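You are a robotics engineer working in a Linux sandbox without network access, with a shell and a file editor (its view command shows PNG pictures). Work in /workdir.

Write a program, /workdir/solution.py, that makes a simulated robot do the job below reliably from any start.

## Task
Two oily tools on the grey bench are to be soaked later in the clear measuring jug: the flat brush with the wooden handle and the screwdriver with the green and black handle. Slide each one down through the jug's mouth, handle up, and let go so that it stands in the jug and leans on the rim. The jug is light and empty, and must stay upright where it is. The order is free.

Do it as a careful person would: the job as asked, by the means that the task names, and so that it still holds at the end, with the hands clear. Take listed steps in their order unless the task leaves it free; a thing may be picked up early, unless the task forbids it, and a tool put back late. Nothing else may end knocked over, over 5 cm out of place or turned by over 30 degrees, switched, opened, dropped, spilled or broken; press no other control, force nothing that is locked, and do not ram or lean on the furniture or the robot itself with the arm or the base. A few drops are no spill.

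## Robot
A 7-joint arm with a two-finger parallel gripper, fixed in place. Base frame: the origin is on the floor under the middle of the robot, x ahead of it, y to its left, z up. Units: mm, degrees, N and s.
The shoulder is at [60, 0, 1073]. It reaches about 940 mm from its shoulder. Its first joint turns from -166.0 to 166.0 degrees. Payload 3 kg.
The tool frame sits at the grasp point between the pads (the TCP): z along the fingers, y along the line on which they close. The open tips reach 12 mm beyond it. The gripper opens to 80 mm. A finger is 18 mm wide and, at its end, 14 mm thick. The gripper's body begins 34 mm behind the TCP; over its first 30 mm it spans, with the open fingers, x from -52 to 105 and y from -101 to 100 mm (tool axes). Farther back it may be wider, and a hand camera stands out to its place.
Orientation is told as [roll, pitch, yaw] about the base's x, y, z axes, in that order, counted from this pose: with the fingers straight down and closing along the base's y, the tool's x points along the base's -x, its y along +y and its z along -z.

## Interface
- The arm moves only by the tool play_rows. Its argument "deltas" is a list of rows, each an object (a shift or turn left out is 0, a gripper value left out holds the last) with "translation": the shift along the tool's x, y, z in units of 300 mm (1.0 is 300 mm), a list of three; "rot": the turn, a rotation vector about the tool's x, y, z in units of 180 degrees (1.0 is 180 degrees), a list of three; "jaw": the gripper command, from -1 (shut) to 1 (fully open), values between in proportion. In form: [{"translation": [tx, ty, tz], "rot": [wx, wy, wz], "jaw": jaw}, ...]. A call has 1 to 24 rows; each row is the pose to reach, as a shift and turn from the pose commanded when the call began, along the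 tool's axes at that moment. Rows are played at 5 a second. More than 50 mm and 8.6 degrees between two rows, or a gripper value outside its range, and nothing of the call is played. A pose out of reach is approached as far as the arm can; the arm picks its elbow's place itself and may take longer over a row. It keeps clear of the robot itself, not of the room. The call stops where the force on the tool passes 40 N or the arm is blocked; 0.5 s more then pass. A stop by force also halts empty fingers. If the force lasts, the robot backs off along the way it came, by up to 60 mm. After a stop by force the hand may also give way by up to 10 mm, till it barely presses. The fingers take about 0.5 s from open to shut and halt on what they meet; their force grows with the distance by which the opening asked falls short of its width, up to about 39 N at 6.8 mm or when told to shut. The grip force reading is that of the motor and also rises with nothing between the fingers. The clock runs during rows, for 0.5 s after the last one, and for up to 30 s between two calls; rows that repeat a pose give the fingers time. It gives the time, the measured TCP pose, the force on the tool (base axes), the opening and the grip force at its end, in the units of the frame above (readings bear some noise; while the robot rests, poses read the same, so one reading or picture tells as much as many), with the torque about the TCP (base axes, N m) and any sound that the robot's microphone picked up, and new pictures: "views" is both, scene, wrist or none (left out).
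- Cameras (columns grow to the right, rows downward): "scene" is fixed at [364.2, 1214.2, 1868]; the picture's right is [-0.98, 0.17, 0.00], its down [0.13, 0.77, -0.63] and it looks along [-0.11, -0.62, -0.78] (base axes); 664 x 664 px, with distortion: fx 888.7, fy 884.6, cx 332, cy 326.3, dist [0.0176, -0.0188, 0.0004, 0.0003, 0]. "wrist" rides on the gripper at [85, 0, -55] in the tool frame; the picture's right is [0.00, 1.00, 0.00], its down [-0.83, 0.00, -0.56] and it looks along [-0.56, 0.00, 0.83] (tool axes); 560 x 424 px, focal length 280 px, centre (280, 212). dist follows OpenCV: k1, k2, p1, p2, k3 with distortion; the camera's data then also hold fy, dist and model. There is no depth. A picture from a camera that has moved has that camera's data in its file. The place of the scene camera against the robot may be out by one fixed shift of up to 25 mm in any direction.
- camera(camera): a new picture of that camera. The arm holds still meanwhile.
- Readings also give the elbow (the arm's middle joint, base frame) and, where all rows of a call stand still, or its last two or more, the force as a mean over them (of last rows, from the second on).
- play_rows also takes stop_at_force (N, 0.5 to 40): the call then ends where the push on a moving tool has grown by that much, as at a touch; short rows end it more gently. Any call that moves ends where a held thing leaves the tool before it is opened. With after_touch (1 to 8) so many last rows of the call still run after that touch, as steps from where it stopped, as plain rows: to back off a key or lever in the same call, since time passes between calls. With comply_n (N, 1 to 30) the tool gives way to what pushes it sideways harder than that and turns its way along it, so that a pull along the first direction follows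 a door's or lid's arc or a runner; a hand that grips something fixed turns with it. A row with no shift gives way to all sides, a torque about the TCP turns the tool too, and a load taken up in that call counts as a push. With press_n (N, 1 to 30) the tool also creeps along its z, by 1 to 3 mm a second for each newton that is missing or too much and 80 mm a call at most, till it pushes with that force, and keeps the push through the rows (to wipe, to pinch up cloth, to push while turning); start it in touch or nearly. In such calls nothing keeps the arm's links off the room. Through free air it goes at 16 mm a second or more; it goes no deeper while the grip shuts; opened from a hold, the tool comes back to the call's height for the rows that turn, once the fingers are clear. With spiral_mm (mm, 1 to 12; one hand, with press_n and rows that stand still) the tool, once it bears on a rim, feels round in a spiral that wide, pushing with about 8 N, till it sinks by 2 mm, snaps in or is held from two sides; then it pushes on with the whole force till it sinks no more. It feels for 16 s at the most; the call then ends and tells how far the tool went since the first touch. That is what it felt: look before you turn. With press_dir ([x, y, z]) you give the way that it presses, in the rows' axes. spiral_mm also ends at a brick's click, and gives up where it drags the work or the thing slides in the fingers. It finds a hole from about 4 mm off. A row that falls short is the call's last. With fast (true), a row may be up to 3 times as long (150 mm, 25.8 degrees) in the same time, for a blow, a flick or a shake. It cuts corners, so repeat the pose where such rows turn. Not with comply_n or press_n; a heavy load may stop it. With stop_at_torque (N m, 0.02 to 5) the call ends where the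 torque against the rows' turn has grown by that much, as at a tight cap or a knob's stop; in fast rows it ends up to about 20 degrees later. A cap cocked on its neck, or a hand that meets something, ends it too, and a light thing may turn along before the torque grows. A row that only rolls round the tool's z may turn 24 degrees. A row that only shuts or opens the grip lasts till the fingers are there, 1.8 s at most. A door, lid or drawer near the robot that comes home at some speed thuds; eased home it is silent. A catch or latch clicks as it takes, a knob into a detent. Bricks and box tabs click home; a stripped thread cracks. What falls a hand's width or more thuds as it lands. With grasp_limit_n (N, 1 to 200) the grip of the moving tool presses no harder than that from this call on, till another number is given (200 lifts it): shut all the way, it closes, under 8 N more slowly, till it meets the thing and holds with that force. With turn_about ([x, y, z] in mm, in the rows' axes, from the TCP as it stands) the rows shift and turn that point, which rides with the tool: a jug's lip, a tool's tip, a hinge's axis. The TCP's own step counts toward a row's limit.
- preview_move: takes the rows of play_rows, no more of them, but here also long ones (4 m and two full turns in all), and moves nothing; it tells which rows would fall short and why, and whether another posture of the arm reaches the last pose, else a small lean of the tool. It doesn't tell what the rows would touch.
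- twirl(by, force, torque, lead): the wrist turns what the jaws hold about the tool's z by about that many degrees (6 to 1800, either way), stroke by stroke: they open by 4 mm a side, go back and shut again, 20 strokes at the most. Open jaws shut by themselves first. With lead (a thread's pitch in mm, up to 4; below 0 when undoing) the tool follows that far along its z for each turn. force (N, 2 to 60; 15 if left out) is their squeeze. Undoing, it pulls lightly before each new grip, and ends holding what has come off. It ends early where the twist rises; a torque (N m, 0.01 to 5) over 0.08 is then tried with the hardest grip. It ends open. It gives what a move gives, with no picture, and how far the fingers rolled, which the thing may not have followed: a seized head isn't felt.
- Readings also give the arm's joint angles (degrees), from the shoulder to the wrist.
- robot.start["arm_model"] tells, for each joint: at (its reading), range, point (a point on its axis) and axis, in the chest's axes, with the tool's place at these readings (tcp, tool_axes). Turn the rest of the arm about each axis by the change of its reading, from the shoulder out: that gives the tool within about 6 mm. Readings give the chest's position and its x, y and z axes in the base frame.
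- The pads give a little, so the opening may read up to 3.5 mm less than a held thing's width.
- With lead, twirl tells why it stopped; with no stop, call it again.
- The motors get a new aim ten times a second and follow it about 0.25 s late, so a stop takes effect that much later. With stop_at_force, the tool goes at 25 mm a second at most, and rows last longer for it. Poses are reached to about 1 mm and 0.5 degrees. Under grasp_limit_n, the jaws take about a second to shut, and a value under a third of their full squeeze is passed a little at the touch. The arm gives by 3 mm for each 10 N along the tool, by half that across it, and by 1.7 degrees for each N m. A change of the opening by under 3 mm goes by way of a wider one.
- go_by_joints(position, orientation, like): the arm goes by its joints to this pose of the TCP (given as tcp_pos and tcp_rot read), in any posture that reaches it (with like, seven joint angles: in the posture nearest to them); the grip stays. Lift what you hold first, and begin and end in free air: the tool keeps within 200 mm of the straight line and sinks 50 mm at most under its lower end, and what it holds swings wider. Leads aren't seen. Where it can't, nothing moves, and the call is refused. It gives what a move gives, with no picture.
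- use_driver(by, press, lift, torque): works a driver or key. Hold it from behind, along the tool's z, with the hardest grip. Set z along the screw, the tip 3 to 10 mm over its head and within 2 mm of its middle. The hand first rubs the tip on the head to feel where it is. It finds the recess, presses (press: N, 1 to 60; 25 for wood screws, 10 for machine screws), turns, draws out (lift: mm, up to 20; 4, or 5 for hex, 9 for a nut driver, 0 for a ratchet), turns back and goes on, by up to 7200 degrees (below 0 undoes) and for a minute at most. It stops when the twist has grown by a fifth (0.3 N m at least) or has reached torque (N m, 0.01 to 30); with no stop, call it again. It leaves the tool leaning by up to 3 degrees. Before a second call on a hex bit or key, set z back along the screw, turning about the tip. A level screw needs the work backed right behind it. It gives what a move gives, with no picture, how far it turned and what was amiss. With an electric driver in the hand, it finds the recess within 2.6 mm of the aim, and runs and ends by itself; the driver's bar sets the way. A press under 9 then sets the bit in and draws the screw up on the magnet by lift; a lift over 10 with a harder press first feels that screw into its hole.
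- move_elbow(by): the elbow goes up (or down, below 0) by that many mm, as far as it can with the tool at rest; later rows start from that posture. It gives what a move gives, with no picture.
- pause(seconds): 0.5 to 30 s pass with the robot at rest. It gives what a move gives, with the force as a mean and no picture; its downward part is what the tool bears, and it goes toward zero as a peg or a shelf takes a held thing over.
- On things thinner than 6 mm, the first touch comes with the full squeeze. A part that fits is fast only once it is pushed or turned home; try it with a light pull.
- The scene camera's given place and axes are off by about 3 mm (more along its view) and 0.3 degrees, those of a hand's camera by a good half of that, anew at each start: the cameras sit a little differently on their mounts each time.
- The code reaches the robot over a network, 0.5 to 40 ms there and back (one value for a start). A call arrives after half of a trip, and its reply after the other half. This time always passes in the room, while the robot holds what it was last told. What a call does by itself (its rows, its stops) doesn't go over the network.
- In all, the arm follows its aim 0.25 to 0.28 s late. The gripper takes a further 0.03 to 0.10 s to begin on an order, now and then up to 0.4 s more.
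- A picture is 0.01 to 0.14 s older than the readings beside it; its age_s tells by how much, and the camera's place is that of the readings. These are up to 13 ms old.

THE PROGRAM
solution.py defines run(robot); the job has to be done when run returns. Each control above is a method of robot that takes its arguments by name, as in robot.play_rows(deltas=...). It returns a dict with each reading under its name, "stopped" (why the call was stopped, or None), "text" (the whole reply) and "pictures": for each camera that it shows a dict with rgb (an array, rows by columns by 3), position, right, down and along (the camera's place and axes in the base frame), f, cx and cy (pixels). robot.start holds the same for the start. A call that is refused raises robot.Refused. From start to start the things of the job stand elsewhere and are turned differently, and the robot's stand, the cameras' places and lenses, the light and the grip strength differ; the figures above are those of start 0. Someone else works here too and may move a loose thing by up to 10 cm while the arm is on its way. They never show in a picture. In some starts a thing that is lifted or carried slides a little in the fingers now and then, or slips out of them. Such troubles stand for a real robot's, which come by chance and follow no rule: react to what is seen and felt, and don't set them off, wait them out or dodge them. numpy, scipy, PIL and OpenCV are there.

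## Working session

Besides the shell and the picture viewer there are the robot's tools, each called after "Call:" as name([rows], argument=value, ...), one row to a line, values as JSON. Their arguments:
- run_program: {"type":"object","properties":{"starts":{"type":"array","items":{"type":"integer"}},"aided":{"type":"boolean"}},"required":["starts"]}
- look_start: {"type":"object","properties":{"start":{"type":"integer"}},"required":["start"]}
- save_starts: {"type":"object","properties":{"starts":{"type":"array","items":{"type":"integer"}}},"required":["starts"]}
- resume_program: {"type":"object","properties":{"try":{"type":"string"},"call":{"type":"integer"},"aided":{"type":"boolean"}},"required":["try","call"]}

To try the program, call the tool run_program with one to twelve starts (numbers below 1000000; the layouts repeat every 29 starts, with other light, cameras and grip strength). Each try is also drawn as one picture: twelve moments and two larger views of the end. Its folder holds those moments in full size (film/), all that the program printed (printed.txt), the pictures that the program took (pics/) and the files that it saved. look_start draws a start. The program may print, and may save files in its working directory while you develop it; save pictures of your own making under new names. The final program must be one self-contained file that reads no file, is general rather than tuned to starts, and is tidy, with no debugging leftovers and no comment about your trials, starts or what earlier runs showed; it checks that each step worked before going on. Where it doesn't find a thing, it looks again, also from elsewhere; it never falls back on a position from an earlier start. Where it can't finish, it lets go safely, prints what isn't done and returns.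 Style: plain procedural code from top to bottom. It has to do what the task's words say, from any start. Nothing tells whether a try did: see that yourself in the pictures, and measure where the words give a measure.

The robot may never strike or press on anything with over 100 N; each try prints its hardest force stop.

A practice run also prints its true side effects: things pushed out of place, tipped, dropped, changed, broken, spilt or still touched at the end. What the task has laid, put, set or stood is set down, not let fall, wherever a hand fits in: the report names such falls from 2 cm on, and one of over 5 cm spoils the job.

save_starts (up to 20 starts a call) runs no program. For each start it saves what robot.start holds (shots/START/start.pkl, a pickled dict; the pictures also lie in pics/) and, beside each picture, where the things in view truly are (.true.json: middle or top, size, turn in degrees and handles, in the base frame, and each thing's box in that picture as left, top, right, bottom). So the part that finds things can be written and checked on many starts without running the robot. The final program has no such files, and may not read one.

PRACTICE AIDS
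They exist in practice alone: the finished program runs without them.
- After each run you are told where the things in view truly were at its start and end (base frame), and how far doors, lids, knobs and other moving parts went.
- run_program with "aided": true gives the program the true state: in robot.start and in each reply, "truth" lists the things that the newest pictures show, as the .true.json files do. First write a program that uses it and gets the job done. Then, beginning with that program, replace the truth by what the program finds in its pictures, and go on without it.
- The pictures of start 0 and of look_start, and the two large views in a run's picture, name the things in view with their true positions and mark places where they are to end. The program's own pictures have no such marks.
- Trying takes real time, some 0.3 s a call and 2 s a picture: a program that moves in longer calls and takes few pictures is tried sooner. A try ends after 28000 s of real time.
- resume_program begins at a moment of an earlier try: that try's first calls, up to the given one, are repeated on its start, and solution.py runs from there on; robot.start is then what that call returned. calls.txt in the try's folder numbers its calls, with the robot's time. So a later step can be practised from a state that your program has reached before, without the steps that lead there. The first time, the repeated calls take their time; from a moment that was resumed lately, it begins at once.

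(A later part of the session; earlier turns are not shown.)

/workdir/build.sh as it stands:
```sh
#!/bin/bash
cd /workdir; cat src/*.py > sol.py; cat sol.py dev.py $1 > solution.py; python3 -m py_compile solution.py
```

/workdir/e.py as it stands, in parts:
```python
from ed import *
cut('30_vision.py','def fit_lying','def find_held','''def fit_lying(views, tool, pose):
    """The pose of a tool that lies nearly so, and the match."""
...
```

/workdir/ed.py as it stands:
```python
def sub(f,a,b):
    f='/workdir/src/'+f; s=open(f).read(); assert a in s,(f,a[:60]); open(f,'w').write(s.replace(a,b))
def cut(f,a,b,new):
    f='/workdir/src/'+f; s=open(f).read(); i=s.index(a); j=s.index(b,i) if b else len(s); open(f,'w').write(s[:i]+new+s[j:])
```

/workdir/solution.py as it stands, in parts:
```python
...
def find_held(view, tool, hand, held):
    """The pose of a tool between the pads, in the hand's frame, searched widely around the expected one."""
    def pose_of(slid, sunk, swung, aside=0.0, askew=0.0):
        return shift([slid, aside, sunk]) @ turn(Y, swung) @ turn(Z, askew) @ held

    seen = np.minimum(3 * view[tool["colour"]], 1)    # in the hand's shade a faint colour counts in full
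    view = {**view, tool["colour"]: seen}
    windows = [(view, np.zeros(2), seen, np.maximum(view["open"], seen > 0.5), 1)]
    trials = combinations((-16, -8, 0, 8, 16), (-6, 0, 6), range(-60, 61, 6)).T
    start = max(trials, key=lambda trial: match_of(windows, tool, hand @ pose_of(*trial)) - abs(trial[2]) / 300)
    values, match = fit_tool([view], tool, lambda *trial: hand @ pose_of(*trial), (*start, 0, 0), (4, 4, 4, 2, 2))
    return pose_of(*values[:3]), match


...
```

```bash
cd /workdir && sed -n 1,520p sol.py
```

```text
"""Stand the screwdriver and the brush in the measuring jug, handle up.

Lengths are in mm, angles in degrees, poses are 4 x 4 matrices in the base frame.
A tool's own frame starts at the end of its handle, with x towards its tip and y along its width.
"""
import itertools

import cv2
import numpy as np
from scipy.optimize import minimize
from scipy.spatial import cKDTree
from scipy.spatial.transform import Rotation

X, Y, Z = np.eye(3)
FINGERS_DOWN = np.diag([-1.0, 1.0, -1.0, 1.0])
BENCH = 730.0
STAND_RADIUS = 270.0
SCENE_MIDDLE = (450.0, 150.0)          # the middle of the region that is searched in the scene picture

# The jug, from its axis and the bench. Its handle points along its heading, its spout the other way.
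JUG_HEIGHT, JUG_FLOOR = 145.0, 4.0
RIM_RADIUS, SPOUT_RADIUS = 58.7, 71.0
DARK_RING_RADIUS, BRIGHT_RING_RADIUS = 40.2, 44.3
INSIDE_AT_FLOOR, INSIDE_AT_RIM = 46.0, 57.0

# Sections of a tool: distance from the handle's end, half width, half thickness, and whether the
# stretch that begins there has the tool's tell-tale colour.
SCREWDRIVER = {
    "name": "screwdriver", "colour": "green", "length": 204.0, "balance": 72.0, "lying": 14.2, "droop": 3.5,
    "hold_at": 26.0, "tips_over_bench": 2.8, "flat": False, "rolls": 150.0,
    "sections": np.array([
        (0, 8, 7.5, 1), (1.5, 12, 11.3, 1), (5, 15, 14, 1), (10, 16.5, 15.3, 1), (18, 16.8, 15.5, 0),
        (35, 16.6, 15.4, 0), (55, 16.3, 15.1, 0), (68, 14.8, 13.9, 0), (80.5, 12.3, 11.9, 1), (97, 13, 12.6, 1),
        (102, 12.3, 11.9, 1), (105, 9, 8.7, 1), (106, 3, 3, 0), (204, 3, 3, 0)]),
}
BRUSH = {
    "name": "brush", "colour": "wood", "length": 220.0, "balance": 120.0, "lying": 8.5, "droop": 0.0,
    "hold_at": 30.0, "tips_over_bench": 1.6, "flat": True, "rolls": 0.0,
    "sections": np.array([
        (0, 3, 2, 1), (3, 8, 4.5, 1), (8, 11.8, 6, 1), (16, 14.5, 7, 1), (30, 15.8, 7.5, 1),
        (45, 14.6, 7.3, 1), (60, 12.3, 6.8, 1), (78, 10.6, 6.5, 1), (90, 12.6, 6.8, 1),
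        (100, 17, 7, 1), (112, 21.5, 7.5, 1), (129, 24.5, 7.5, 0), (167, 25.5, 8.5, 0),
        (220, 25.5, 7, 0)]),
}
TOOLS = (SCREWDRIVER, BRUSH)

# Spheres that fill the wrist and the forearm: distance back from the wrist, offset along its axis, and radius.
FOREARM = np.array([(0, -28, 52), (0, 10, 52), (0, 48, 52), (0, 86, 52), (50, 85, 46), (100, 75, 46), (150, 50, 54),
                    (200, 10, 62), (250, 0, 62), (300, 0, 70), (350, 0, 90)])

HIGH_HOVER, LOW_HOVER = 120.0, 40.0    # heights over a grip
SKIM = 3.0                             # the height at which a tool is shifted over a clear bench
LONGEST_STROKE = 135.0                 # how far a tool is drawn with the finger tips before the next look
LONGEST_RAKE = 100.0                   # the same with the tip of the other tool
FINGER_PLAY = 18.0                     # how much wider than a tool the fingers open
EDGE_MARGIN = 40.0                     # how far inside the bench's edge a tool should lie when it is lifted
RIM_GAP = 5.5                          # how far from the rim a tool is let go
MOST_TRIES = 18                        # how often a tool is tried before it is given up
LAST_STRETCH = 12.0                    # the part of the way into the jug that is felt


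class Trouble(Exception):
    """A step did not work out."""


# ---------------------------------------------------------------- geometry

def shift(offset):
    offset = np.asarray(offset, float)
    pose = np.tile(np.eye(4), offset.shape[:-1] + (1, 1))
    pose[..., :3, 3] = offset
    return pose


def turn(axis, angle):
    vector = np.asarray(axis, float) * np.asarray(angle, float)[..., None]
    pose = np.tile(np.eye(4), vector.shape[:-1] + (1, 1))
    pose[..., :3, :3] = Rotation.from_rotvec(vector, degrees=True).as_matrix()
    return pose


def place_of(pose):
    return pose[..., :3, 3]


def moved(pose, points):
    return np.asarray(points, float) @ np.swapaxes(pose[..., :3, :3], -1, -2) + pose[..., None, :3, 3]


def turn_between(start, end):
    """The rotation vector, in the axes of the first pose, that leads to the second."""
    relative = np.swapaxes(start[..., :3, :3], -1, -2) @ end[..., :3, :3]
    return Rotation.from_matrix(relative).as_rotvec(degrees=True)


def between(start, end, share):
    return shift(share * (place_of(end) - place_of(start))) @ start @ turn(turn_between(start, end), share)


def direction(heading):
    heading = np.radians(heading)
    return np.stack([np.cos(heading), np.sin(heading), np.zeros_like(heading)], axis=-1)


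def heading_of(vector):
    return np.degrees(np.arctan2(vector[..., 1], vector[..., 0]))


def length_of(vector):
    return np.linalg.norm(vector, axis=-1)


def combinations(*values):
    return np.array(list(itertools.product(*values)), float).T


def box_points(x, y, z, spacing=11.0):
    """Points on the surface of a box."""
    ticks = [np.linspace(low, high, int(np.ceil((high - low) / spacing)) + 1) for low, high in (x, y, z)]
    points = combinations(*ticks).T
    return points[((points == points.min(0)) | (points == points.max(0))).any(1)]


def finger_boxes(opening):
    half = opening / 2
    boxes = [((-9, 9), (half, half + 14), (-10, 12)), ((-11, 11), (half + 4, half + 26), (-36, -14))]
    return boxes + [(x, (-y[1], -y[0]), z) for x, y, z in boxes]


def finger_points(opening):
    return np.vstack([box_points(*box, spacing=8) for box in finger_boxes(opening)])


def palm_points():
    """The gripper's body, what is mounted on it, and the last link, in the tool frame."""
    ring = direction(np.arange(0, 360, 20.0))
    return np.vstack([
        box_points((-24, 24), (-101, 101), (-60, -35), 13), box_points((-31, 31), (-104, 104), (-105, -62), 22),
        box_points((-52, -30), (-18, 18), (-86, -48)),
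        moved(shift([96, 0, -70]) @ turn(Y, -34), box_points((-14, 14), (-15, 15), (-13, 13))),
        moved(shift([25, 0, -98]) @ turn(Y, -22), box_points((0, 66), (-6, 6), (-5, 5))),
        moved(turn(Z, -135), box_points((40, 88), (-28, 28), (-155, -108), 20)),
        *[ring * 48 - Z * back for back in (110, 140, 170, 200, 230)]])


def section_rings(sections, count=12, roundness=0.85):
    around = direction(np.arange(count) * 360.0 / count)
    rounded = np.sign(around) * np.abs(around) ** roundness
    return np.stack([np.repeat(sections[:, :1], count, 1), sections[:, 1:2] * rounded[:, 0],
                     sections[:, 2:3] * rounded[:, 1]], axis=-1)


def section_at(tool, along):
    sections = tool["sections"]
    return np.stack([np.interp(along, sections[:, 0], sections[:, k]) for k in range(3)], axis=-1)


def tool_points(tool, spacing=10.0, count=8):
    along = np.linspace(0, tool["length"], int(tool["length"] / spacing) + 1)
    return section_rings(section_at(tool, along), count, 0.2 if tool["flat"] else 1).reshape(-1, 3)


def distance_to_tool(tool, pose, points):
    x, y, z = np.moveaxis(moved(np.linalg.inv(pose), points), -1, 0)
    _, half_width, half_thickness = np.moveaxis(section_at(tool, x), -1, 0)
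    beside = np.hypot(np.maximum(np.abs(y) - half_width + half_thickness, 0), z) - half_thickness
    beyond = np.maximum(-x, x - tool["length"])
    return np.where(beyond > 0, np.hypot(beyond, np.maximum(beside, 0)), beside)


def lying_pose(tool, x, y, heading):
    """The pose of a tool that lies on the bench with its point of balance at x, y."""
    spot = np.stack(np.broadcast_arrays(x, y, BENCH + tool["lying"]), axis=-1)
    return shift(spot) @ turn(Z, heading) @ turn(Y, tool["droop"]) @ shift(-tool["balance"] * X)


def leaning_pose(tool, jug, heading, tip_at, tip_aside, spin, gap):
    """The pose of a tool that stands in the jug and leans towards a heading, a gap short of the rim."""
    outwards, depth = direction(heading), JUG_HEIGHT - JUG_FLOOR
    lean = np.zeros_like(heading)
    for _ in range(3):
        _, half_width, half_thickness = section_at(tool, tool["length"] - depth / np.cos(lean)).T
        girth = half_thickness + (half_width - half_thickness) * np.abs(np.sin(np.radians(spin)))
        at_rim = np.sqrt((INSIDE_AT_RIM - gap) ** 2 - tip_aside ** 2) - girth / np.cos(lean)
        lean = np.arctan2(at_rim - tip_at, depth)
    tip = place_of(jug) + tip_at[:, None] * outwards + tip_aside[:, None] * direction(heading + 90)
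    pose = shift(tip) @ turn(Z, heading + 180) @ turn(Y, 90 - np.degrees(lean)) @ turn(X, spin)
    lowest = moved(pose, section_rings(tool["sections"][-1:] * [0, 1, 1, 0])[0])[..., 2].min(1)
    return shift((BENCH + JUG_FLOOR - lowest)[:, None] * Z) @ pose @ shift(-tool["length"] * X)


def balance_point(tool, pose):
    return moved(pose, [tool["balance"] * X])[..., 0, :]


def tip_of(tool, pose):
    return moved(pose, [tool["length"] * X])[..., 0, :]


def gap_between(tool, first, second):
    """How far apart the ends of a tool are in two poses."""
    ends = [0 * X, tool["length"] * X]
    return length_of(moved(first, ends) - moved(second, ends)).max(-1)


def rim_radius(angle):
    """The rim's distance from the jug's axis at an angle from the jug's heading."""
    from_spout = np.abs(np.asarray(angle) % 360 - 180)
    return np.interp(from_spout, (0, 5, 10, 15, 22, 30, 40), (SPOUT_RADIUS, 70.1, 68.0, 65.3, 62.0, 59.7, RIM_RADIUS))


def jug_outline():
    """The jug's rim and the top of its handle."""
    around = np.arange(0, 360, 3.0)
    rim = rim_radius(around)[:, None] * direction(around) + JUG_HEIGHT * Z
    return np.vstack([rim, combinations(np.arange(62, 103, 5), (-11, -4, 4, 11), [JUG_HEIGHT - 6]).T])


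def room_in_jug(jug, points):
    """How far points are from the jug's wall on their way in; below 0 they would be in it or outside."""
    offset = points - place_of(jug)
    inside = np.interp(offset[..., 2], (JUG_FLOOR, JUG_HEIGHT), (INSIDE_AT_FLOOR, INSIDE_AT_RIM))
    gap, above = inside - length_of(offset[..., :2]), offset[..., 2] - JUG_HEIGHT
    return np.where(above > 0, np.hypot(np.maximum(gap, 0), above), gap)


PALM, JUG_OUTLINE = palm_points(), jug_outline()


# ---------------------------------------------------------------- the arm's model

def read_arm(start):
    model, chest = start["arm_model"], np.array(start["chest position"])
    axes = np.array(model["axis"]) / length_of(np.array(model["axis"]))[:, None]
    tool = shift(chest + model["tcp"])
    tool[:3, :3] = Rotation.from_matrix(np.array(model["tool_axes"]).T).as_matrix()
    low, high = np.array(model["range"]).T
    return {"at": np.array(model["at"]), "low": low, "high": high, "points": chest + model["point"],
            "axes": axes, "cross": np.array([np.cross(np.eye(3), axis) for axis in axes]), "tool": tool}


def forward(arm, joints):
    """The TCP's poses and the joints' points and axes for rows of joint angles."""
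    angles = np.radians(np.atleast_2d(joints) - arm["at"])[..., None, None]
    turns = np.eye(3) + np.sin(angles) * arm["cross"] + (1 - np.cos(angles)) * (arm["cross"] @ arm["cross"])
    rotation, offset = np.tile(np.eye(3), (len(angles), 1, 1)), np.zeros((len(angles), 3))
    points, axes = [], []
    for j in range(7):
        points.append(rotation @ arm["points"][j] + offset)
        axes.append(rotation @ arm["axes"][j])
        rotation = rotation @ turns[:, j]
        offset = points[j] - rotation @ arm["points"][j]
    pose = shift(offset)
    pose[:, :3, :3] = rotation
    return pose @ arm["tool"], np.stack(points, 1), np.stack(axes, 1)


def inverse(arm, goals, joints, steps=12, relax=0):
    """Joint angles for the goals, from the given ones on, and which goals they reach.

    In the first `relax` steps the posture also seeks an upright elbow and the joints' mid ranges.
    """
    joints = np.array(np.broadcast_to(joints, (len(goals), 7)), float)
    middle, half = (arm["high"] + arm["low"]) / 2, (arm["high"] - arm["low"]) / 2
    for step in range(steps + 1):
        poses, points, axes = forward(arm, joints)
        twist = np.radians(poses[:, :3, :3] @ turn_between(poses, goals)[..., None])[..., 0]
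        error = np.hstack([(place_of(goals) - place_of(poses)) / 300, twist])
        if step == steps:
            return joints, length_of(error) < 0.004
        columns = np.concatenate([np.cross(axes, place_of(poses)[:, None] - points) / 300, axes], axis=2)
        jacobian = np.swapaxes(columns, 1, 2)
        wish = np.zeros_like(joints)
        if step < relax:
            wish = -0.5 * ((joints - middle) / half) ** 7
            wish[:, 2] -= 0.002 * joints[:, 2]
        damping = (0.0005 + 0.05 * length_of(error) ** 2)[:, None, None] * np.eye(6)
        rest = error[..., None] - jacobian @ wish[..., None]
        change = np.degrees((columns @ np.linalg.solve(jacobian @ columns + damping, rest))[..., 0] + wish)
        change /= np.maximum(1, np.abs(change).max(1) / 30)[:, None]
        joints = np.clip(joints + change, arm["low"] + 1, arm["high"] - 1)


def ease_of(arm, joints):
    """Degrees to spare before a joint's limit, a stretched arm or a drooping elbow."""
    joints = np.atleast_2d(joints)
    spare = np.minimum(joints - arm["low"], arm["high"] - joints).min(1)
    _, points, _ = forward(arm, joints)
    reach = points[:, 5] - points[:, 0]
    sideways = np.cross(Z, reach) / length_of(np.cross(Z, reach))[:, None]
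    elbow = points[:, 3] - points[:, 0]
    upwards = np.cross(reach / length_of(reach)[:, None], sideways)
    swivel = np.degrees(np.arctan2(np.abs((elbow * sideways).sum(1)), (elbow * upwards).sum(1)))
    return np.minimum.reduce([spare, 1.5 * (joints[:, 3] - 28), 75 - swivel])


def postures_for(arm, goals):
    """An elbow-up posture for each goal and its ease, which is -1 where there is none."""
    wrist = place_of(goals) - 200 * goals[:, :3, 2] - arm["points"][0]
    joints = np.tile([0.0, 25, 0, 100, 0, 55, 0], (len(goals), 1))
    joints[:, 0] = heading_of(wrist)
    apart = np.swapaxes(forward(arm, joints)[0][:, :3, :3], 1, 2) @ goals[:, :3, :3]
    roll = np.degrees(np.arctan2(apart[:, 1, 0] - apart[:, 0, 1], apart[:, 0, 0] + apart[:, 1, 1]))
    middle = (arm["low"][6] + arm["high"][6]) / 2
    joints[:, 6] = np.clip((roll - middle + 180) % 360 - 180 + middle, arm["low"][6] + 9, arm["high"][6] - 9)
    joints, reached = inverse(arm, goals, joints, steps=26, relax=18)
    return joints, np.where(reached, ease_of(arm, joints), -1)


def follow(arm, joints, starts, ends, parts=3):
    """The postures after straight moves, and the least ease on the way."""
    ease = np.full(len(ends), np.inf)
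    for part in range(1, parts + 1):
        joints, reached = inverse(arm, between(starts, ends, part / parts), joints, steps=6)
        ease = np.minimum(ease, np.where(reached, ease_of(arm, joints), -1))
    return joints, ease


# ---------------------------------------------------------------- pictures

def project(view, points):
    """Pixel columns and rows of points; those behind the camera land far outside."""
    offset = np.asarray(points, float) - view["position"]
    depth = offset @ view["along"]
    x, y = (np.where(depth > 5, offset @ view[axis] / np.maximum(depth, 5), 2.5).clip(-2.5, 2.5)
            for axis in ("right", "down"))
    if "dist" in view:
        k1, k2, p1, p2, k3 = view["dist"]
        r2 = np.minimum(x * x + y * y, 1.0)
        gain = 1 + r2 * (k1 + r2 * (k2 + r2 * k3))
        x, y = (x * gain + 2 * p1 * x * y + p2 * (r2 + 2 * x * x),
                y * gain + 2 * p2 * x * y + p1 * (r2 + 2 * y * y))
    return np.stack([view["cx"] + view["f"] * x, view["cy"] + view.get("fy", view["f"]) * y], axis=-1) - 0.5


def values_at(image, pixels):
    return cv2.remap(image, pixels.astype(np.float32), None, cv2.INTER_LINEAR)


def sample(view, layer, points):
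    return values_at(view[layer], project(view, points))


def level_grid(middle, reach, cell, height):
    ticks = np.arange(-round(reach / cell), round(reach / cell) + 1) * cell
    return np.stack(np.broadcast_arrays(middle[0] + ticks[None], middle[1] + ticks[:, None], height), axis=-1)


def paint_hull(image, pixels, value):
    hull = cv2.convexHull(np.round(pixels * 16).astype(np.int32))
    cv2.fillConvexPoly(image, hull, value, cv2.LINE_8, 4)


def prepare(picture, hand=None, opening=None):
    """A picture with its layers: brightness, the two tell-tale colours, and where no finger is in the way."""
    view = dict(picture)
    rgb = picture["rgb"].astype(np.float32)
    view["grey"] = np.log(rgb.mean(2) + 20)
    smooth = cv2.GaussianBlur(rgb, (0, 0), 0.6) + 10
    smooth /= np.median((smooth / smooth[..., 1:2]).reshape(-1, 3), axis=0)
    red, green, blue = np.moveaxis(smooth, 2, 0)
    no_glare = np.clip((250 - cv2.dilate(rgb[..., 1:].min(2), np.ones((3, 3)))) / 10, 0, 1)
    view["green"] = no_glare * np.clip((np.log(green / np.maximum(red, blue)) - 0.07) / 0.16, 0, 1)
    warmth = np.minimum(1.3 * np.log(red / green), np.log(green / blue))
    view["wood"] = (no_glare * np.clip((warmth - 0.05) / 0.08, 0, 1) * np.clip((red - blue - 14) / 8, 0, 1)
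                    * (red < 1.5 * green) * (green < 1.8 * blue)).astype(np.float32)
    view["open"] = np.ones(rgb.shape[:2], np.float32)
    if hand is not None:
        for x, y, z in finger_boxes(opening):
            corners = combinations(*[(low - 4, high + 4) for low, high in (x, y, z)]).T
            paint_hull(view["open"], project(view, moved(hand, corners)), 0)
    return view


def mount_error(view, hand, opening):
    """How far the hand camera sits from its given place, in the tool frame, told by the outline of the dark pads."""
    corners = np.array([(9, 0, 9.2), (9, 9, 9.2), (9, 9, -5.7), (-9, 8.7, -5.6), (-9, 0, -5.6)])
    normals = np.array([(0, 0, 1), (0, 1, 0), (0, 1, 0), (0, 0, -1)])
    outline = np.linspace(corners[:-1], corners[1:], 12)[2:-2] + opening / 2 * Y
    error = np.zeros(3)
    for step, count in ((1.2, 8), (0.3, 6)):
        trials = error + step * combinations(*[range(-count, count + 1)] * 3).T
        outside, inside = (sample(view, "grey", moved(hand @ shift(-trials), np.vstack(
            [(outline + way * step * normals).reshape(-1, 3) * (1, side, 1) for side in (1, -1)]))) for way in (1, -1))
        error = trials[np.maximum(outside - inside, -0.2).mean(1).argmax()]
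    return error


# ---------------------------------------------------------------- finding the tools

def draw_tool(view, tool, pose, corner, shape, zoom):
    """Where a tool in this pose shows its colour, in an enlarged window of a picture."""
    sections = tool["sections"]
    rings = moved(pose, section_rings(sections).reshape(-1, 3)).reshape(len(sections), -1, 3)
    pixels = (project(view, rings) - corner + 0.5) * zoom - 0.5
    distance = length_of((rings[1:] + rings[:-1]).mean(1) / 2 - view["position"])
    image = np.zeros((shape[0] * zoom, shape[1] * zoom), np.uint8)
    for k in np.argsort(-distance):
        paint_hull(image, pixels[k:k + 2].reshape(-1, 2), 255 * int(sections[k, 3]))
    return cv2.resize(image, shape[::-1], interpolation=cv2.INTER_AREA).astype(np.float32) / 255


def windows_on(views, tool, pose, margin):
    """The parts of the pictures around a tool's handle."""
    sections = tool["sections"]
    handle = sections[:np.flatnonzero(sections[:, 3])[-1] + 2] + [0, margin, margin, 0]
    handle[[0, -1], 0] += [-margin, margin]
    outline = moved(pose, section_rings(handle).reshape(-1, 3))
    windows = []
    for view in views:
        near = np.zeros_like(view["open"])
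        paint_hull(near, project(view, outline), 1)
        left, top, width, height = cv2.boundingRect(near.astype(np.uint8))
        if width * height > 30:
            part = np.s_[top:top + height, left:left + width]
            seen = view[tool["colour"]][part]
            weight = near[part] * np.maximum(view["open"][part], seen > 0.5)
            zoom = int(np.clip(260 / np.sqrt(width * height), 1, 4))
            windows.append((view, np.array([left, top]), seen, weight, zoom))
    return windows


def match_of(windows, tool, pose):
    """How well a tool in this pose covers the pixels of its colour, from 0 to 1."""
    shares = []
    for view, corner, seen, weight, zoom in windows:
        drawn = draw_tool(view, tool, pose, corner, seen.shape, zoom)
        shares.append((np.minimum(drawn, seen) * weight).sum() / ((np.maximum(drawn, seen) * weight).sum() + 5))
    return float(np.mean(shares)) if shares else 0.0


def fit_tool(views, tool, pose_of, values, steps):
    """Vary the values that give a tool's pose till it matches the pictures; gives them and the match."""
    values, steps = np.array(values, float), np.array(steps, float)
    for scale, margin in ((1.0, 26), (0.35, 12)):
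        windows = windows_on(views, tool, pose_of(*values), margin)
        simplex = np.vstack([values, values + np.diag(steps * scale)])
        result = minimize(lambda trial: -match_of(windows, tool, pose_of(*trial)), values, method="Nelder-Mead",
                          options={"initial_simplex": simplex, "xatol": 0.15, "fatol": 0.002,
                                   "maxfev": 45 * len(values)})
        values = result.x
    return values, -result.fun


def fit_lying(views, tool, pose):
    """The pose of a tool that lies nearly so, and the match."""
    middle = balance_point(tool, pose)

    def pose_of(x, y, swing):
        return shift(middle + [x, y, 0]) @ turn(Z, swing) @ shift(-middle) @ pose

    values, match = fit_tool(views, tool, pose_of, (0, 0, 0), (7, 7, 7))
    return pose_of(*values), match


def find_held(view, tool, hand, held):
    """The pose of a tool between the pads, in the hand's frame, searched widely around the expected one."""
    def pose_of(slid, sunk, swung, aside=0.0, askew=0.0):
        return shift([slid, aside, sunk]) @ turn(Y, swung) @ turn(Z, askew) @ held

    # In the hand's shade a faint colour counts in full, and gaps across the handle are glare or its hole.
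    seen = cv2.morphologyEx(np.minimum(3 * view[tool["colour"]], 1), cv2.MORPH_CLOSE, np.ones((1, 61)))
    view = {**view, tool["colour"]: seen}
    windows = [(view, np.zeros(2), seen, np.maximum(view["open"], seen > 0.5), 1)]
    trials = combinations((-16, -8, 0, 8, 16), (-6, 0, 6), range(-60, 61, 6)).T
    start = max(trials, key=lambda trial: match_of(windows, tool, hand @ pose_of(*trial)) - abs(trial[2]) / 300)
    values, match = fit_tool([view], tool, lambda *trial: hand @ pose_of(*trial), (*start, 0, 0), (4, 4, 4, 2, 2))
    return pose_of(*values[:3]), match


def fit_freely(views, tool, pose):
    """The pose of a tool that is near this one in space, and the match."""
    def pose_of(x, y, z, nod, sway, spin=0.0):
        return shift([x, y, z]) @ pose @ turn(Y, nod) @ turn(Z, sway) @ turn(X, spin)

    steps = (6, 6, 4, 5, 5, 15)[:5 + tool["flat"]]
    values, match = fit_tool(views, tool, pose_of, np.zeros(len(steps)), steps)
    return pose_of(*values), match


def find_standing(views, tool, jug):
    """The best match for a tool that leans in the jug."""
    heading, tip_at = combinations(range(0, 360, 10), (-38, -19, 0))
    poses = leaning_pose(tool, jug, heading, tip_at, 0 * tip_at, 0 * tip_at, 0.0)
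    matches = [match_of(windows_on(views[:2], tool, pose, 12), tool, pose) for pose in poses]
    return fit_freely(views, tool, poses[np.argmax(matches)])


def find_lying(views, tool, middle, reach):
    """The best match for a tool that lies on the bench within reach of a point."""
    cell = 4.0
    grid = level_grid(middle, reach + 130, cell, BENCH + tool["lying"])
    seen = sum(sample(view, tool["colour"], grid) for view in views)
    seen /= np.maximum(1, sum(sample(view, "open", grid) for view in views))
    stencil = level_grid((0, 0), 140, cell, 0.0)
    sections = tool["sections"]
    scores = []
    for heading in range(0, 360, 10):
        along, across = stencil @ direction(heading) + tool["balance"], np.abs(stencil @ direction(heading + 90))
        painted = sections[np.clip(np.searchsorted(sections[:, 0], along) - 1, 0, None), 3] > 0
        inside = (painted & (along > 0) & (across < section_at(tool, along)[..., 1])).astype(np.float32)
        around = cv2.dilate(inside, np.ones((11, 11))) - cv2.dilate(inside, np.ones((3, 3)))
        scores.append(cv2.filter2D(seen, -1, (inside - 0.6 * around) / inside.sum(), borderType=cv2.BORDER_CONSTANT))
    scores = np.array(scores) * (length_of(grid[..., :2] - np.array(middle[:2])) < reach)
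    fits = [(None, 0.0)]
    for _ in range(3):
        k, row, column = np.unravel_index(scores.argmax(), scores.shape)
        if scores[k, row, column] < max(0.2, fits[-1][1] - 0.3):
            break
        pose = lying_pose(tool, *grid[row, column, :2], 10.0 * k)
        handle_end = sections[np.flatnonzero(sections[:, 3])[-1] + 1, 0]
        other_way = lying_pose(tool, *moved(pose, [(handle_end - tool["balance"]) * X])[0, :2], 10.0 * k + 180)
        fits += [fit_lying(views, tool, start) for start in (pose, other_way)]
        fits.sort(key=lambda fit: fit[1])
        scores[:, length_of(grid - grid[row, column]) < 90] = 0
    return fits[-1]


# ---------------------------------------------------------------- finding the jug
```

```bash
cd /workdir && python3 - <<'E'
from ed import sub
sub("30_vision.py", '''    # In the hand's shade a faint colour counts in full, and gaps across the handle are glare or its hole.
    seen = cv2.morphologyEx(np.minimum(3 * view[tool["colour"]], 1), cv2.MORPH_CLOSE, np.ones((1, 61)))
''', '''    seen = np.minimum(3 * view[tool["colour"]], 1)    # in the hand's shade a faint colour counts in full
    if tool["flat"]:                                  # gaps across its handle are glare or the hanging hole
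        seen = cv2.morphologyEx(seen, cv2.MORPH_CLOSE, np.ones((1, 61)))
''')
E
./build.sh && cp sol.py solution.py && awk 'length>120' solution.py | wc -l && sed -n 520,1000p sol.py
```

```text
0
# ---------------------------------------------------------------- finding the jug

def line_layers(view, middle, reach, cell, height):
    """Thin lines on a level plane: how much brighter they are across (mean, cosine and sine part)."""
    grid = level_grid(middle, reach, cell, height)
    pixel = length_of(np.append(middle[:2], height) - view["position"]) / view["f"]
    blur = max(0.8 * pixel, 0.9) / cell
    image = cv2.GaussianBlur(sample(view, "grey", grid), (0, 0), blur)
    valid = cv2.erode((sample(view, "open", grid) > 0.99).astype(np.float32), np.ones((9, 9)))
    xx, yy, xy = (-cv2.Sobel(image, -1, *order) * blur ** 2 / 4 for order in ((2, 0), (0, 2), (1, 1)))
    slope = np.hypot(cv2.Sobel(image, -1, 1, 0), cv2.Sobel(image, -1, 0, 1)) * blur / 8
    gain = valid / (np.sqrt(xx ** 2 + yy ** 2 + 2 * xy ** 2) + 0.5 * slope + 0.006)
    return np.stack([(xx + yy) / 2, (xx - yy) / 2, xy]) * gain


def circle_score(layers, radius, cell):
    """For each cell as the centre: how well a circle lies on bright lines."""
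    around = np.arange(0, 360, 1.0)
    half = int(radius / cell) + 2
    columns, rows = np.round(radius / cell * direction(around)[:, :2] + half).astype(int).T
    score = 0
    for layer, weight in zip(layers, (np.ones_like(around), *direction(2 * around).T[:2])):
        kernel = np.zeros((2 * half + 1, 2 * half + 1), np.float32)
        np.add.at(kernel, (rows, columns), weight / len(around))
        score = score + cv2.filter2D(layer.astype(np.float32), -1, kernel, borderType=cv2.BORDER_CONSTANT)
    return score


def ring_brightness(view, rings):
    """How much each closed ring of points stands out as a thin bright line, from -1 to 1."""
    pixels = project(view, rings)
    tangents = np.roll(pixels, -1, -2) - np.roll(pixels, 1, -2)
    across = 1.3 * tangents[..., ::-1] * (1, -1) / (length_of(tangents)[..., None] + 1e-9)
    image = cv2.GaussianBlur(view["grey"], (0, 0), 0.6)
    left, middle, right = (values_at(image, pixels + side * across) for side in (-1, 0, 1))
    ridge = middle - (left + right) / 2
    return (values_at(view["open"], pixels) * ridge / (np.abs(ridge) + np.abs(left - right) / 4 + 0.01)).mean(-1)


def jug_clarity(views, poses, spout=False):
    """How clearly the jug's bright rim and the rings of its foot show in each of these poses."""
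    around = np.arange(0, 360, 3.0)
    rings = ((rim_radius(around)[:, None] if spout else RIM_RADIUS) * direction(around) + (JUG_HEIGHT + 0.5) * Z,
             DARK_RING_RADIUS * direction(around) + Z, BRIGHT_RING_RADIUS * direction(around) + Z)
    rim, dark, bright = (np.mean([ring_brightness(view, moved(poses, ring)) for view in views], axis=0)
                         for ring in rings)
    return np.sqrt(np.maximum(rim, 0) * np.maximum(0.65 * -dark + 0.35 * bright, 0.01))


def find_jug(views, middle, reach, height_doubt=0):
    """The best match for the jug within reach of a point: its pose and how clearly it shows."""
    cell = 1.6
    foot, rim = (sum(line_layers(view, middle, reach + 70, cell, BENCH + height) for view in views) / len(views)
                 for height in (1, JUG_HEIGHT + 0.5))
    on_foot = circle_score(-foot, DARK_RING_RADIUS, cell)
    on_foot += cv2.dilate(on_foot, np.ones((5, 5)))
    grid = level_grid(middle, reach + 70, cell, BENCH)
    score = np.maximum(on_foot, 0.03) * circle_score(rim, RIM_RADIUS, cell)
    score *= length_of(grid[..., :2] - np.array(middle[:2])) < reach
    x, y, z = combinations(range(-3, 4), range(-3, 4), range(-height_doubt, height_doubt + 1, 6))
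    fits = []
    for _ in range(12 if height_doubt else 3):
        peak = grid[np.unravel_index(score.argmax(), score.shape)]
        score[length_of(grid - peak) < 8] = 0
        sight = peak + 100 * Z - views[0]["position"]
        trials = shift(peak + np.column_stack([x, y, 0 * z]) + z[:, None] * sight / sight[2])
        clarity = jug_clarity(views, trials)
        fits.append((clarity.max(), trials[clarity.argmax()]))
    x, y, heading = combinations((-0.7, 0, 0.7), (-0.7, 0, 0.7), range(0, 360, 5))
    trials = shift(np.column_stack([x, y, 0 * x])) @ max(fits, key=lambda fit: fit[0])[1] @ turn(Z, heading)
    clarity = jug_clarity(views, trials, spout=True)
    return trials[clarity.argmax()], float(clarity.max())


# ---------------------------------------------------------------- the lie of the bench

def surface_points(views):
    """Points in space at which the first picture's fine detail shows in the other pictures too."""
    first = views[0]
    rows, columns = np.indices(first["grey"].shape)
    rays = (first["along"] + ((columns + 0.5 - first["cx"]) / first["f"])[..., None] * first["right"]
            + ((rows + 0.5 - first["cy"]) / first["f"])[..., None] * first["down"])
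    corners = rays[[130, 130, 290, 290], [170, 390, 390, 170]]
    details = [np.dstack([cv2.GaussianBlur(view["grey"], (0, 0), 0.8) - cv2.GaussianBlur(view["grey"], (0, 0), 2.5),
                          view["open"]]) for view in views]
    own = details[0][..., 0]
    heights = BENCH + np.arange(-24.0, 180, 3)
    misfits = []
    for height in heights:
        square = first["position"] + corners * (height - first["position"][2]) / corners[:, 2:]
        apart, strength, count = 0, 0, 0
        for view, detail in zip(views[1:], details[1:]):
            warp = cv2.getPerspectiveTransform(*(project(v, square).astype(np.float32) for v in (view, first)))
            other, valid = cv2.split(cv2.warpPerspective(detail, warp, own.shape[::-1]))
            apart, strength = apart + valid * (own - other) ** 2, strength + valid * (own ** 2 + other ** 2)
            count = count + valid
        misfit = (cv2.blur(apart, (7, 7)) + 2e-5) / (cv2.blur(strength, (7, 7)) + 2e-5)
        misfits.append(np.where(count > 1.9, misfit, 1))
    misfits = np.array(misfits)
    best, least = misfits.argmin(0), misfits.min(0)
    rival = np.where(np.abs(np.arange(len(heights))[:, None, None] - best) > 5, misfits, 1).min(0)
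    sure = ((least < 0.3) & (rival > 1.6 * least + 0.15) & (best > 1) & (best < len(heights) - 2)
            & (first["open"] > 0) & (rays[..., 2] < -0.45 * length_of(rays)))
    return first["position"] + rays[sure] * (heights[best[sure]] - first["position"][2])[:, None] / rays[sure][:, 2:]


def highest_per_cell(points, cell=5.0):
    points = points[np.argsort(-points[:, 2])]
    return points[np.unique(np.round(points[:, :2] / cell) @ [1, 4096], return_index=True)[1]]


def without_specks(points):
    points = highest_per_cell(points)
    return points[cKDTree(points).query(points, k=[8])[0][:, 0] < 12]


def add_to_map(job, views, middle):
    """Note what stands on the bench, and where the bench is, as far as two pictures agree on it."""
    clouds = [surface_points(views[k:] + views[:k]) for k in range(len(views))]
    agreed = []
    for k, cloud in enumerate(clouds):
        others = cKDTree(np.vstack(clouds[:k] + clouds[k + 1:]))
        agreed.append(cloud[others.query(cloud, k=[12], distance_upper_bound=5)[0][:, 0] < 5])
    points = without_specks(np.vstack(agreed))
    points = points[(length_of(points[:, :2] - middle[:2]) < 420) & (length_of(points[:, :2]) > STAND_RADIUS)]
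    older = job["clutter"][length_of(job["clutter"][:, :2] - middle[:2]) > 150]
    job["clutter"] = np.vstack([older, points[points[:, 2] > BENCH + 13]])
    job["bench"] = np.vstack([job["bench"], points[np.abs(points[:, 2] - BENCH) < 7]])


def unmap_known_things(job):
    """Take the tools and the jug out of the map, since they are known by their poses."""
    points = job["clutter"]
    keep = np.ones(len(points), bool)
    for tool in TOOLS:
        if tool["name"] in job["lying"]:
            pose = job["lying"][tool["name"]]
            keep &= distance_to_tool(tool, pose, points * [1, 1, 0] + balance_point(tool, pose) * Z) > 16
        if tool["name"] in job["standing"]:
            keep &= distance_to_tool(tool, job["standing"][tool["name"]], points) > 20
    if job["jug"] is not None:
        keep &= length_of(points[:, :2] - place_of(job["jug"])[:2]) > RIM_RADIUS + 12
        keep &= cKDTree(moved(job["jug"], JUG_OUTLINE)[:, :2]).query(points[:, :2])[0] > 12
    job["clutter"] = points[keep]


def obstacles(job, but=None, jug_in_use=False):
    """Everything known to stand around, but for one tool, as a search tree of points down to the bench.

    With jug_in_use, the space over the jug in which a handle may come to stand counts too.
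    """
    tops = [without_specks(job["clutter"]), job["arm"]["points"][0] + 110 * direction(np.arange(0, 360, 6.0))]
    if job["jug"] is not None:
        tops.append(moved(job["jug"], JUG_OUTLINE))
    if jug_in_use:
        tops.append(place_of(job["jug"]) + 200 * Z + 75 * direction(np.arange(0, 360, 6.0)))
    for tool in TOOLS:
        for poses in (job["lying"], job["standing"]):
            if tool is not but and tool["name"] in poses:
                tops.append(moved(poses[tool["name"]], tool_points(tool, 4, 24)))
    columns = (highest_per_cell(np.vstack(tops))[:, None] - np.arange(0, 350, 6.0)[:, None] * Z).reshape(-1, 3)
    return cKDTree(columns[columns[:, 2] > BENCH])


def room_for(tree, poses, points, most=30.0):
    """For each pose, the least distance from the points that ride on it to an obstacle."""
    return np.minimum(tree.query(moved(poses, points), distance_upper_bound=most)[0].min(-1), most)


def hand_room(tree, hands, opening, most=30.0):
    """For each pose of the hand, the room to spare around its fingers and its body."""
    above_bench = moved(hands, PALM)[..., 2].min(-1) - BENCH
    palm = np.minimum(room_for(tree, hands, PALM, most + 7), above_bench) - 7
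    return np.minimum(palm, room_for(tree, hands, finger_points(opening), most + 3) - 3)


def arm_room(tree, arm, joints, most=30.0):
    """For each posture, the room to spare around the elbow, the forearm and the wrist."""
    hands, points, axes = forward(arm, joints)
    forearm = points[:, 5:6] - FOREARM[:, :1] * axes[:, 4:5] + FOREARM[:, 1:2] * axes[:, 5:6]
    middles = np.concatenate([forearm, points[:, 3:4], moved(hands, [-200 * Z, -245 * Z])], axis=1)
    radii = np.append(FOREARM[:, 2], (90, 56, 56)) + 8
    distance = np.minimum(tree.query(middles, distance_upper_bound=most + radii.max())[0], middles[..., 2] - BENCH)
    return np.minimum((distance - radii).min(1), most)


def inside_bench(job, points):
    """How far points lie inside the part of the bench that has been seen."""
    ways = direction(np.arange(0, 360, 10.0))
    return (np.percentile(job["bench"] @ ways.T, 99.5, axis=0) - points @ ways.T).min(-1)


def footing(job, tool, poses, roll):
    """How far inside the bench's edge a tool in these poses would still lie after rolling so far to either side."""
    spots = combinations((-45, 45), (-roll, roll), [0]).T + tool["balance"] * X
    return inside_bench(job, moved(poses, spots)).min(-1)


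# ---------------------------------------------------------------- moving

def note(job, reply):
    """Keep the readings of a reply, and notice if the held tool has gone."""
    roll, pitch, yaw = reply["tcp_rot"]
    job["hand"] = shift(reply["tcp_pos"]) @ turn(Z, yaw) @ turn(Y, pitch) @ turn(X, roll) @ FINGERS_DOWN
    job["joints"], job["opening"] = np.array(reply["joint angles"]), reply["width"]
    tool = job["holding"]
    if tool and (job["opening"] < 3 or "left" in (reply["stopped"] or "")):
        job["holding"], job["last seen"][tool["name"]] = None, balance_point(tool, job["hand"] @ job["held"])
        raise Trouble(f"the {tool['name']} slipped out of the fingers")
    return reply


def set_jaws(job, opening):
    note(job, job["robot"].play_rows(deltas=[{"jaw": float(np.clip(opening / 40 - 1, -1, 1))}] * 3))


def rows_to(job, goal, stride):
    offset, twist = place_of(np.linalg.inv(job["hand"]) @ goal), turn_between(job["hand"], goal)
    count = int(np.clip(np.ceil(max(length_of(offset) / stride, length_of(twist) / 5)), 1, 22))
    return [{"translation": (offset * share / 300).tolist(), "rot": (twist * share / 180).tolist()}
            for share in np.minimum(np.arange(1, count + 3) / count, 1)]


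def slide(job, goal, stride=25.0, touch=None):
    """Move in a straight line, with touch until the push has grown by that much; tells whether it arrived."""
    guard = {"stop_at_force": touch} if touch else {}
    for tolerance in (2.5, 5.0):
        if note(job, job["robot"].play_rows(deltas=rows_to(job, goal, stride), **guard))["stopped"]:
            break
        if length_of(place_of(goal) - place_of(job["hand"])) < tolerance:
            return True
    return False


def slide_to(job, goal, stride=25.0, touch=None):
    if not slide(job, goal, stride, touch):
        raise Trouble("the hand did not get to where it should")


def descend(job, goal, touch):
    """Come down to a pose close over the bench, the last millimetres slowly."""
    if slide(job, shift(5 * Z) @ goal, 5, touch):
        slide(job, goal, 1.2, touch)


def rise(job, height, stride=25.0):
    slide(job, shift(height * Z) @ job["hand"], stride)


def hop(job, joints, splits=2):
    goal = forward(job["arm"], joints)[0][0]
    angles = Rotation.from_matrix((goal @ FINGERS_DOWN)[:3, :3]).as_euler("xyz", degrees=True)
    try:
        reply = job["robot"].go_by_joints(position=place_of(goal).tolist(), orientation=angles.tolist(),
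                                          like=joints.tolist())
    except job["robot"].Refused:
        if not splits:
            raise Trouble("the arm found no way to its goal") from None
        hop(job, (job["joints"] + joints) / 2, splits - 1)
        hop(job, joints, splits - 1)
        return
    if note(job, reply)["stopped"]:
        raise Trouble("the arm was stopped on its way")


def held_points(job):
    return moved(job["held"], tool_points(job["holding"])) if job["holding"] else np.zeros((0, 3))


def room_on_way(job, tree, postures):
    """For each posture, the room above a safe height, around the hand and its load, and around the arm."""
    hands = forward(job["arm"], postures)[0]
    points = np.vstack([PALM, finger_points(job["opening"]), held_points(job)])
    return np.column_stack([moved(hands, points)[..., 2].min(1) - BENCH - 50, room_for(tree, hands, points, 60),
                            arm_room(tree, job["arm"], postures, 60)])


def travel(job, joints):
    """Go to a posture by way of the joints, first up and last down as far as the things on the way ask for.

    Where no way has ample room, the highest one is taken if it is nowhere much tighter than at its ends.
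    """
    arm, tree = job["arm"], obstacles(job)
    goal = forward(arm, joints)[0][0]
    heights = np.arange(0, 300, 40.0)
    starts, ends = (postures[np.cumprod(reached | (heights == 0)) > 0] for postures, reached in (
        inverse(arm, shift(heights[:, None] * Z) @ pose, posture)
        for pose, posture in ((job["hand"], job["joints"]), (goal, joints))))
    for up, down in sorted(np.ndindex(len(starts), len(ends)), key=lambda pair: sum(pair) + max(pair)):
        span = np.abs(ends[down] - starts[up]).max()
        room = room_on_way(job, tree, np.linspace(starts[up], ends[down], int(span / 5) + 3))
        if room.min() > 40:
            break
    if (room < np.minimum(room[[0, -1]].min(0) - (10, 3, 10), 15)).any():
        raise Trouble("there is no clear way for the arm")
    if up:
        slide(job, forward(arm, starts[up])[0][0])
    for posture in np.linspace(starts[up], ends[down], int(span / 100) + 2)[1:]:
        hop(job, posture)
    if down:
        slide_to(job, goal)


# ---------------------------------------------------------------- looking

def wrist_view(job):
    picture = job["robot"].camera(camera="wrist")["pictures"]["wrist"]
    position = picture["position"] + job["hand"][:3, :3] @ job["mount error"]
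    return prepare({**picture, "position": position}, job["hand"], job["opening"])


def scene_view(job):
    return prepare(job["robot"].camera(camera="scene")["pictures"]["scene"])


def without_load(job, view):
    """The view with the held tool blanked out."""
    rings = section_rings(job["holding"]["sections"] + [0, 4, 4, 0])
    for k in range(len(rings) - 1):
        paint_hull(view["open"], project(view, moved(job["hand"] @ job["held"], rings[k:k + 2].reshape(-1, 3))), 0)
    return view


def survey(job, spot):
    """Pictures of a spot on the bench from above; those taken with an empty hand also go into the map."""
    arm, target, tool = job["arm"], np.append(spot[:2], BENCH), job["holding"]
    outwards = direction(heading_of(target - arm["points"][0]))
    sideways = np.cross(Z, outwards)
    steps = [55 * sideways - 35 * outwards, -85 * outwards, -55 * sideways - 35 * outwards]
    lean, spin, aside = combinations((-12, 0, 12, 24, 36, 48), range(0, 360, 30), (-125, 125) if tool else (0,))
    eyes = shift(target) @ turn(-sideways, lean) @ turn(Z, spin) @ shift(410 * Z + aside[:, None] * X) @ turn(X, 170)
    hands = eyes @ np.linalg.inv(job["eye"])
    joints, ease = postures_for(arm, hands)
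    for step in steps:
        ease = np.minimum(ease, follow(arm, joints, hands, shift(step) @ hands, 1)[1])
    cost = 2 * np.abs(lean) + 0.3 * length_of(joints - job["joints"]) - 2 * np.minimum(ease, 25)
    cost[(ease < 4) | (hand_room(obstacles(job), hands, 80, 60) < 50)] = np.inf
    if np.isinf(cost.min()):
        raise Trouble("the hand camera cannot be brought over that spot")
    if tool:
        cost -= np.minimum(inside_bench(job, balance_point(tool, hands @ job["held"])), 120) / 2
    elif job["opening"] < 75:
        set_jaws(job, 80)
    best = cost.argmin()
    travel(job, joints[best])
    first, views = job["hand"], []
    for step in [0 * Z] + ([steps[1] * 0.6] if tool else steps):
        slide(job, shift(step) @ first)
        views.append(without_load(job, wrist_view(job)) if tool else wrist_view(job))
    if not tool:
        add_to_map(job, views, target)
        unmap_known_things(job)
    return views


# ---------------------------------------------------------------- planning

def width_at(tool, along):
    """The widest part of a tool between pads that are centred at this distance from the handle's end."""
    return 2 * np.max([section_at(tool, along + step)[..., 1] for step in (-10, 0, 10)], axis=0)


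def grip_poses(tool, along, side, tilt, roll):
    """Poses of the hand in a lying tool's frame, with the open finger tips just above the bench.

    With side 0 the camera is towards the tool's tip. Tilt leans the hand over the handle's end.
    """
    turned = turn(X, roll) @ turn(Y, -tilt) @ turn(Z, side) @ turn(X, 180)
    reach = (width_at(tool, along) + FINGER_PLAY) / 2 + 14
    depth = np.abs(turned[:, 2, 0]) * 9 + np.abs(turned[:, 2, 1]) * reach - turned[:, 2, 2] * 12
    pose = lying_pose(tool, 0, 0, 0)
    on_axis = moved(pose, along[:, None] * X)
    height = np.maximum(0, BENCH + depth + tool["tips_over_bench"] - on_axis[:, 2])[:, None]
    return np.linalg.inv(pose) @ shift(on_axis + height * (Z - np.tan(np.radians(roll))[:, None] * Y)) @ turned


def touch_poses(tool, along, skew, tilt):
    """Poses of the shut hand in a lying tool's frame, with the edge of the finger tips on the tool's top."""
    top = along[:, None] * X + section_at(tool, along)[:, 2:] * Z
    return shift(top) @ turn(Z, skew) @ turn(Y, -tilt) @ turn(X, 180) @ shift([9, 0, -10.5])


def placements(job, tool):
    """Ways of sliding a tool into the jug: its last pose, the offset from which it comes, and the merit."""
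    jug = job["jug"]
    others = [moved(job["standing"][other["name"]], tool_points(other, 6, 8))
              for other in TOOLS if other["name"] in job["standing"]]
    heading, spin, tip_at, aside, inwards = combinations(
        range(0, 360, 15), (0, 25, 155, 180, 205, 335) if tool["flat"] else range(0, 360, 36),
        range(-36, 13 if tool["flat"] else -8, 6), (-14, -7, 0, 7, 14) if others else (0,), (0, 15, 30))
    poses = leaning_pose(tool, jug, heading, tip_at, aside, spin, RIM_GAP)
    upwards = -poses[:, :3, 0]
    ways = upwards * (JUG_HEIGHT / upwards[:, 2:]) - inwards[:, None] * direction(heading)
    points = tool_points(tool)
    doubt = np.interp(points[:, 0], (0, 80, tool["length"]), (2, 4, 10))
    shares = (None, 0, 0.15, 0.3, 0.45, 0.6, 0.75, 0.9, 1.1, 1.3)
    rooms = np.full((len(shares), len(poses)), 1.4)
    for room, share in zip(rooms, shares):
        k = np.flatnonzero(rooms.min(0) > 0.2)
        on_way = poses[k] if share is None else shift(LAST_STRETCH * upwards[k] + share * ways[k]) @ poses[k]
        room[k] = np.minimum.reduce([room[k], (room_in_jug(jug, moved(on_way, points)) / doubt).min(1)]
                                    + [distance_to_tool(tool, on_way, other).min(1) / 7 for other in others])
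    at_spout = rim_radius(heading - heading_of(jug[:3, 0])) - RIM_RADIUS
    twist = np.abs(np.sin(np.radians(spin))) * tool["flat"]
    merit = (5 * rooms.min(0) + 5 * rooms.mean(0) + 0.25 * np.degrees(np.arccos(upwards[:, 2]))
             - 0.08 * np.abs(aside) - 0.01 * inwards - 0.15 * at_spout - 2 * twist)
    order = [k for k in np.argsort(-merit) if rooms[:, k].min() > 0.2]
    counts, chosen = {}, []
    for k in order:
        tips = counts.setdefault((heading[k], spin[k]), set())
        if len(tips) < 2 and tip_at[k] not in tips:
            tips.add(tip_at[k])
            chosen.append(k)
    return poses[chosen], ways[chosen], merit[chosen]


def plan_insertion(job, tree, tool, held, options, sloth=0.0):
    """The best of the placements for a tool that is held so, or None; sloth is the cost of a degree of travel."""
    arm, (poses, ways, merit) = job["arm"], options
    if not len(poses):
        return None
    last = poses @ np.linalg.inv(held)
    near = shift(-LAST_STRETCH * poses[:, :3, 0]) @ last
    above, away = shift(1.4 * ways) @ near, last @ shift(-50 * Z)
    joints, ease = postures_for(arm, last)
    k = np.flatnonzero(ease > 5)
    opening = width_at(tool, tool["hold_at"]) + FINGER_PLAY
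    if not len(k):
        return None
    room = np.minimum(hand_room(tree, last[k], opening, 12), arm_room(tree, arm, joints[k]) / 2 - 4)
    k, room = k[room > 0], room[room > 0]
    if not len(k):
        return None
    for hands in (near, shift(0.25 * ways) @ near, between(last, away, 0.5), away):
        room = np.minimum(room, hand_room(tree, hands[k], opening, 12))
    start, ease_above = follow(arm, joints[k], last[k], above[k])
    ease = np.minimum.reduce([ease[k], ease_above, follow(arm, joints[k], last[k], away[k], 1)[1]])
    score = merit[k] + 0.7 * np.minimum(room, 10) + 0.3 * np.minimum(ease, 22) - 10 * last[k, 2, 2]
    score[(room < 0) | (ease < 5)] = -np.inf
    best = np.argmax(score - sloth * length_of(start - job["joints"]))
    if np.isinf(score[best]):
        return None
    return {"pose": poses[k[best]], "way": ways[k[best]], "joints": start[best], "score": score[best]}


def useful_grips(job, tool):
    """The grips at the handle's end from which a tool can go into the jug, and their merits."""
    tree, options = obstacles(job, but=tool), placements(job, tool)
    side, tilt = np.array([(0, 40), (0, 30), (0, 20), (0, 10), (0, 0), (180, 10), (180, 0)], float).T
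    grips, merits = [], []
    for k, grip in enumerate(grip_poses(tool, tool["hold_at"] + 0 * tilt, side, tilt, 0 * tilt)):
        plan = plan_insertion(job, tree, tool, np.linalg.inv(grip), options)
        if plan:
            grips += [grip, shift(-6 * X) @ grip]
            merits += [plan["score"] - side[k] / 45 - extra for extra in (0, 2)]
    if not grips:
        raise Trouble(f"there is no way to slide the {tool['name']} into the jug")
    return np.array(grips), np.array(merits)


def rate_grips(job, tree, hands, opening, least_ease=6.0):
    """How well the hand can come straight down to these poses, and the postures above them."""
    arm, marks = job["arm"], [0 * X, 100 * X, -100 * Z]
    score, above = np.full(len(hands), -np.inf), np.zeros((len(hands), 7))
    joints, ease = postures_for(arm, hands)
    k = np.flatnonzero(ease > least_ease)
    if len(k):
        room = np.minimum(hand_room(tree, hands[k], opening, 12), arm_room(tree, arm, joints[k]) / 2)
        above[k], ease_above = follow(arm, joints[k], hands[k], shift(HIGH_HOVER * Z) @ hands[k], 2)
        ease = np.minimum(ease[k], ease_above)
        score[k] = np.where((room > 0) & (ease > least_ease), 0.7 * room + 0.3 * np.minimum(ease, 22), -np.inf)
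    for failed in job["failed grips"]:
        score -= 12 * (length_of(moved(hands, marks) - moved(failed, marks)).max(-1) < 22)
    return score, above


def better_places(job, tree, tool, grips, merits, reach, swings):
    """Poses on the bench that suit a lying tool better than its own, the most promising first, and the gain."""
    pose, steps = job["lying"][tool["name"]], sorted(range(-reach, reach + 1, 45), key=abs)
    x, y, swing = combinations(steps, steps, sorted(swings, key=abs))
    middle, distance = balance_point(tool, pose), np.hypot(x, y)
```

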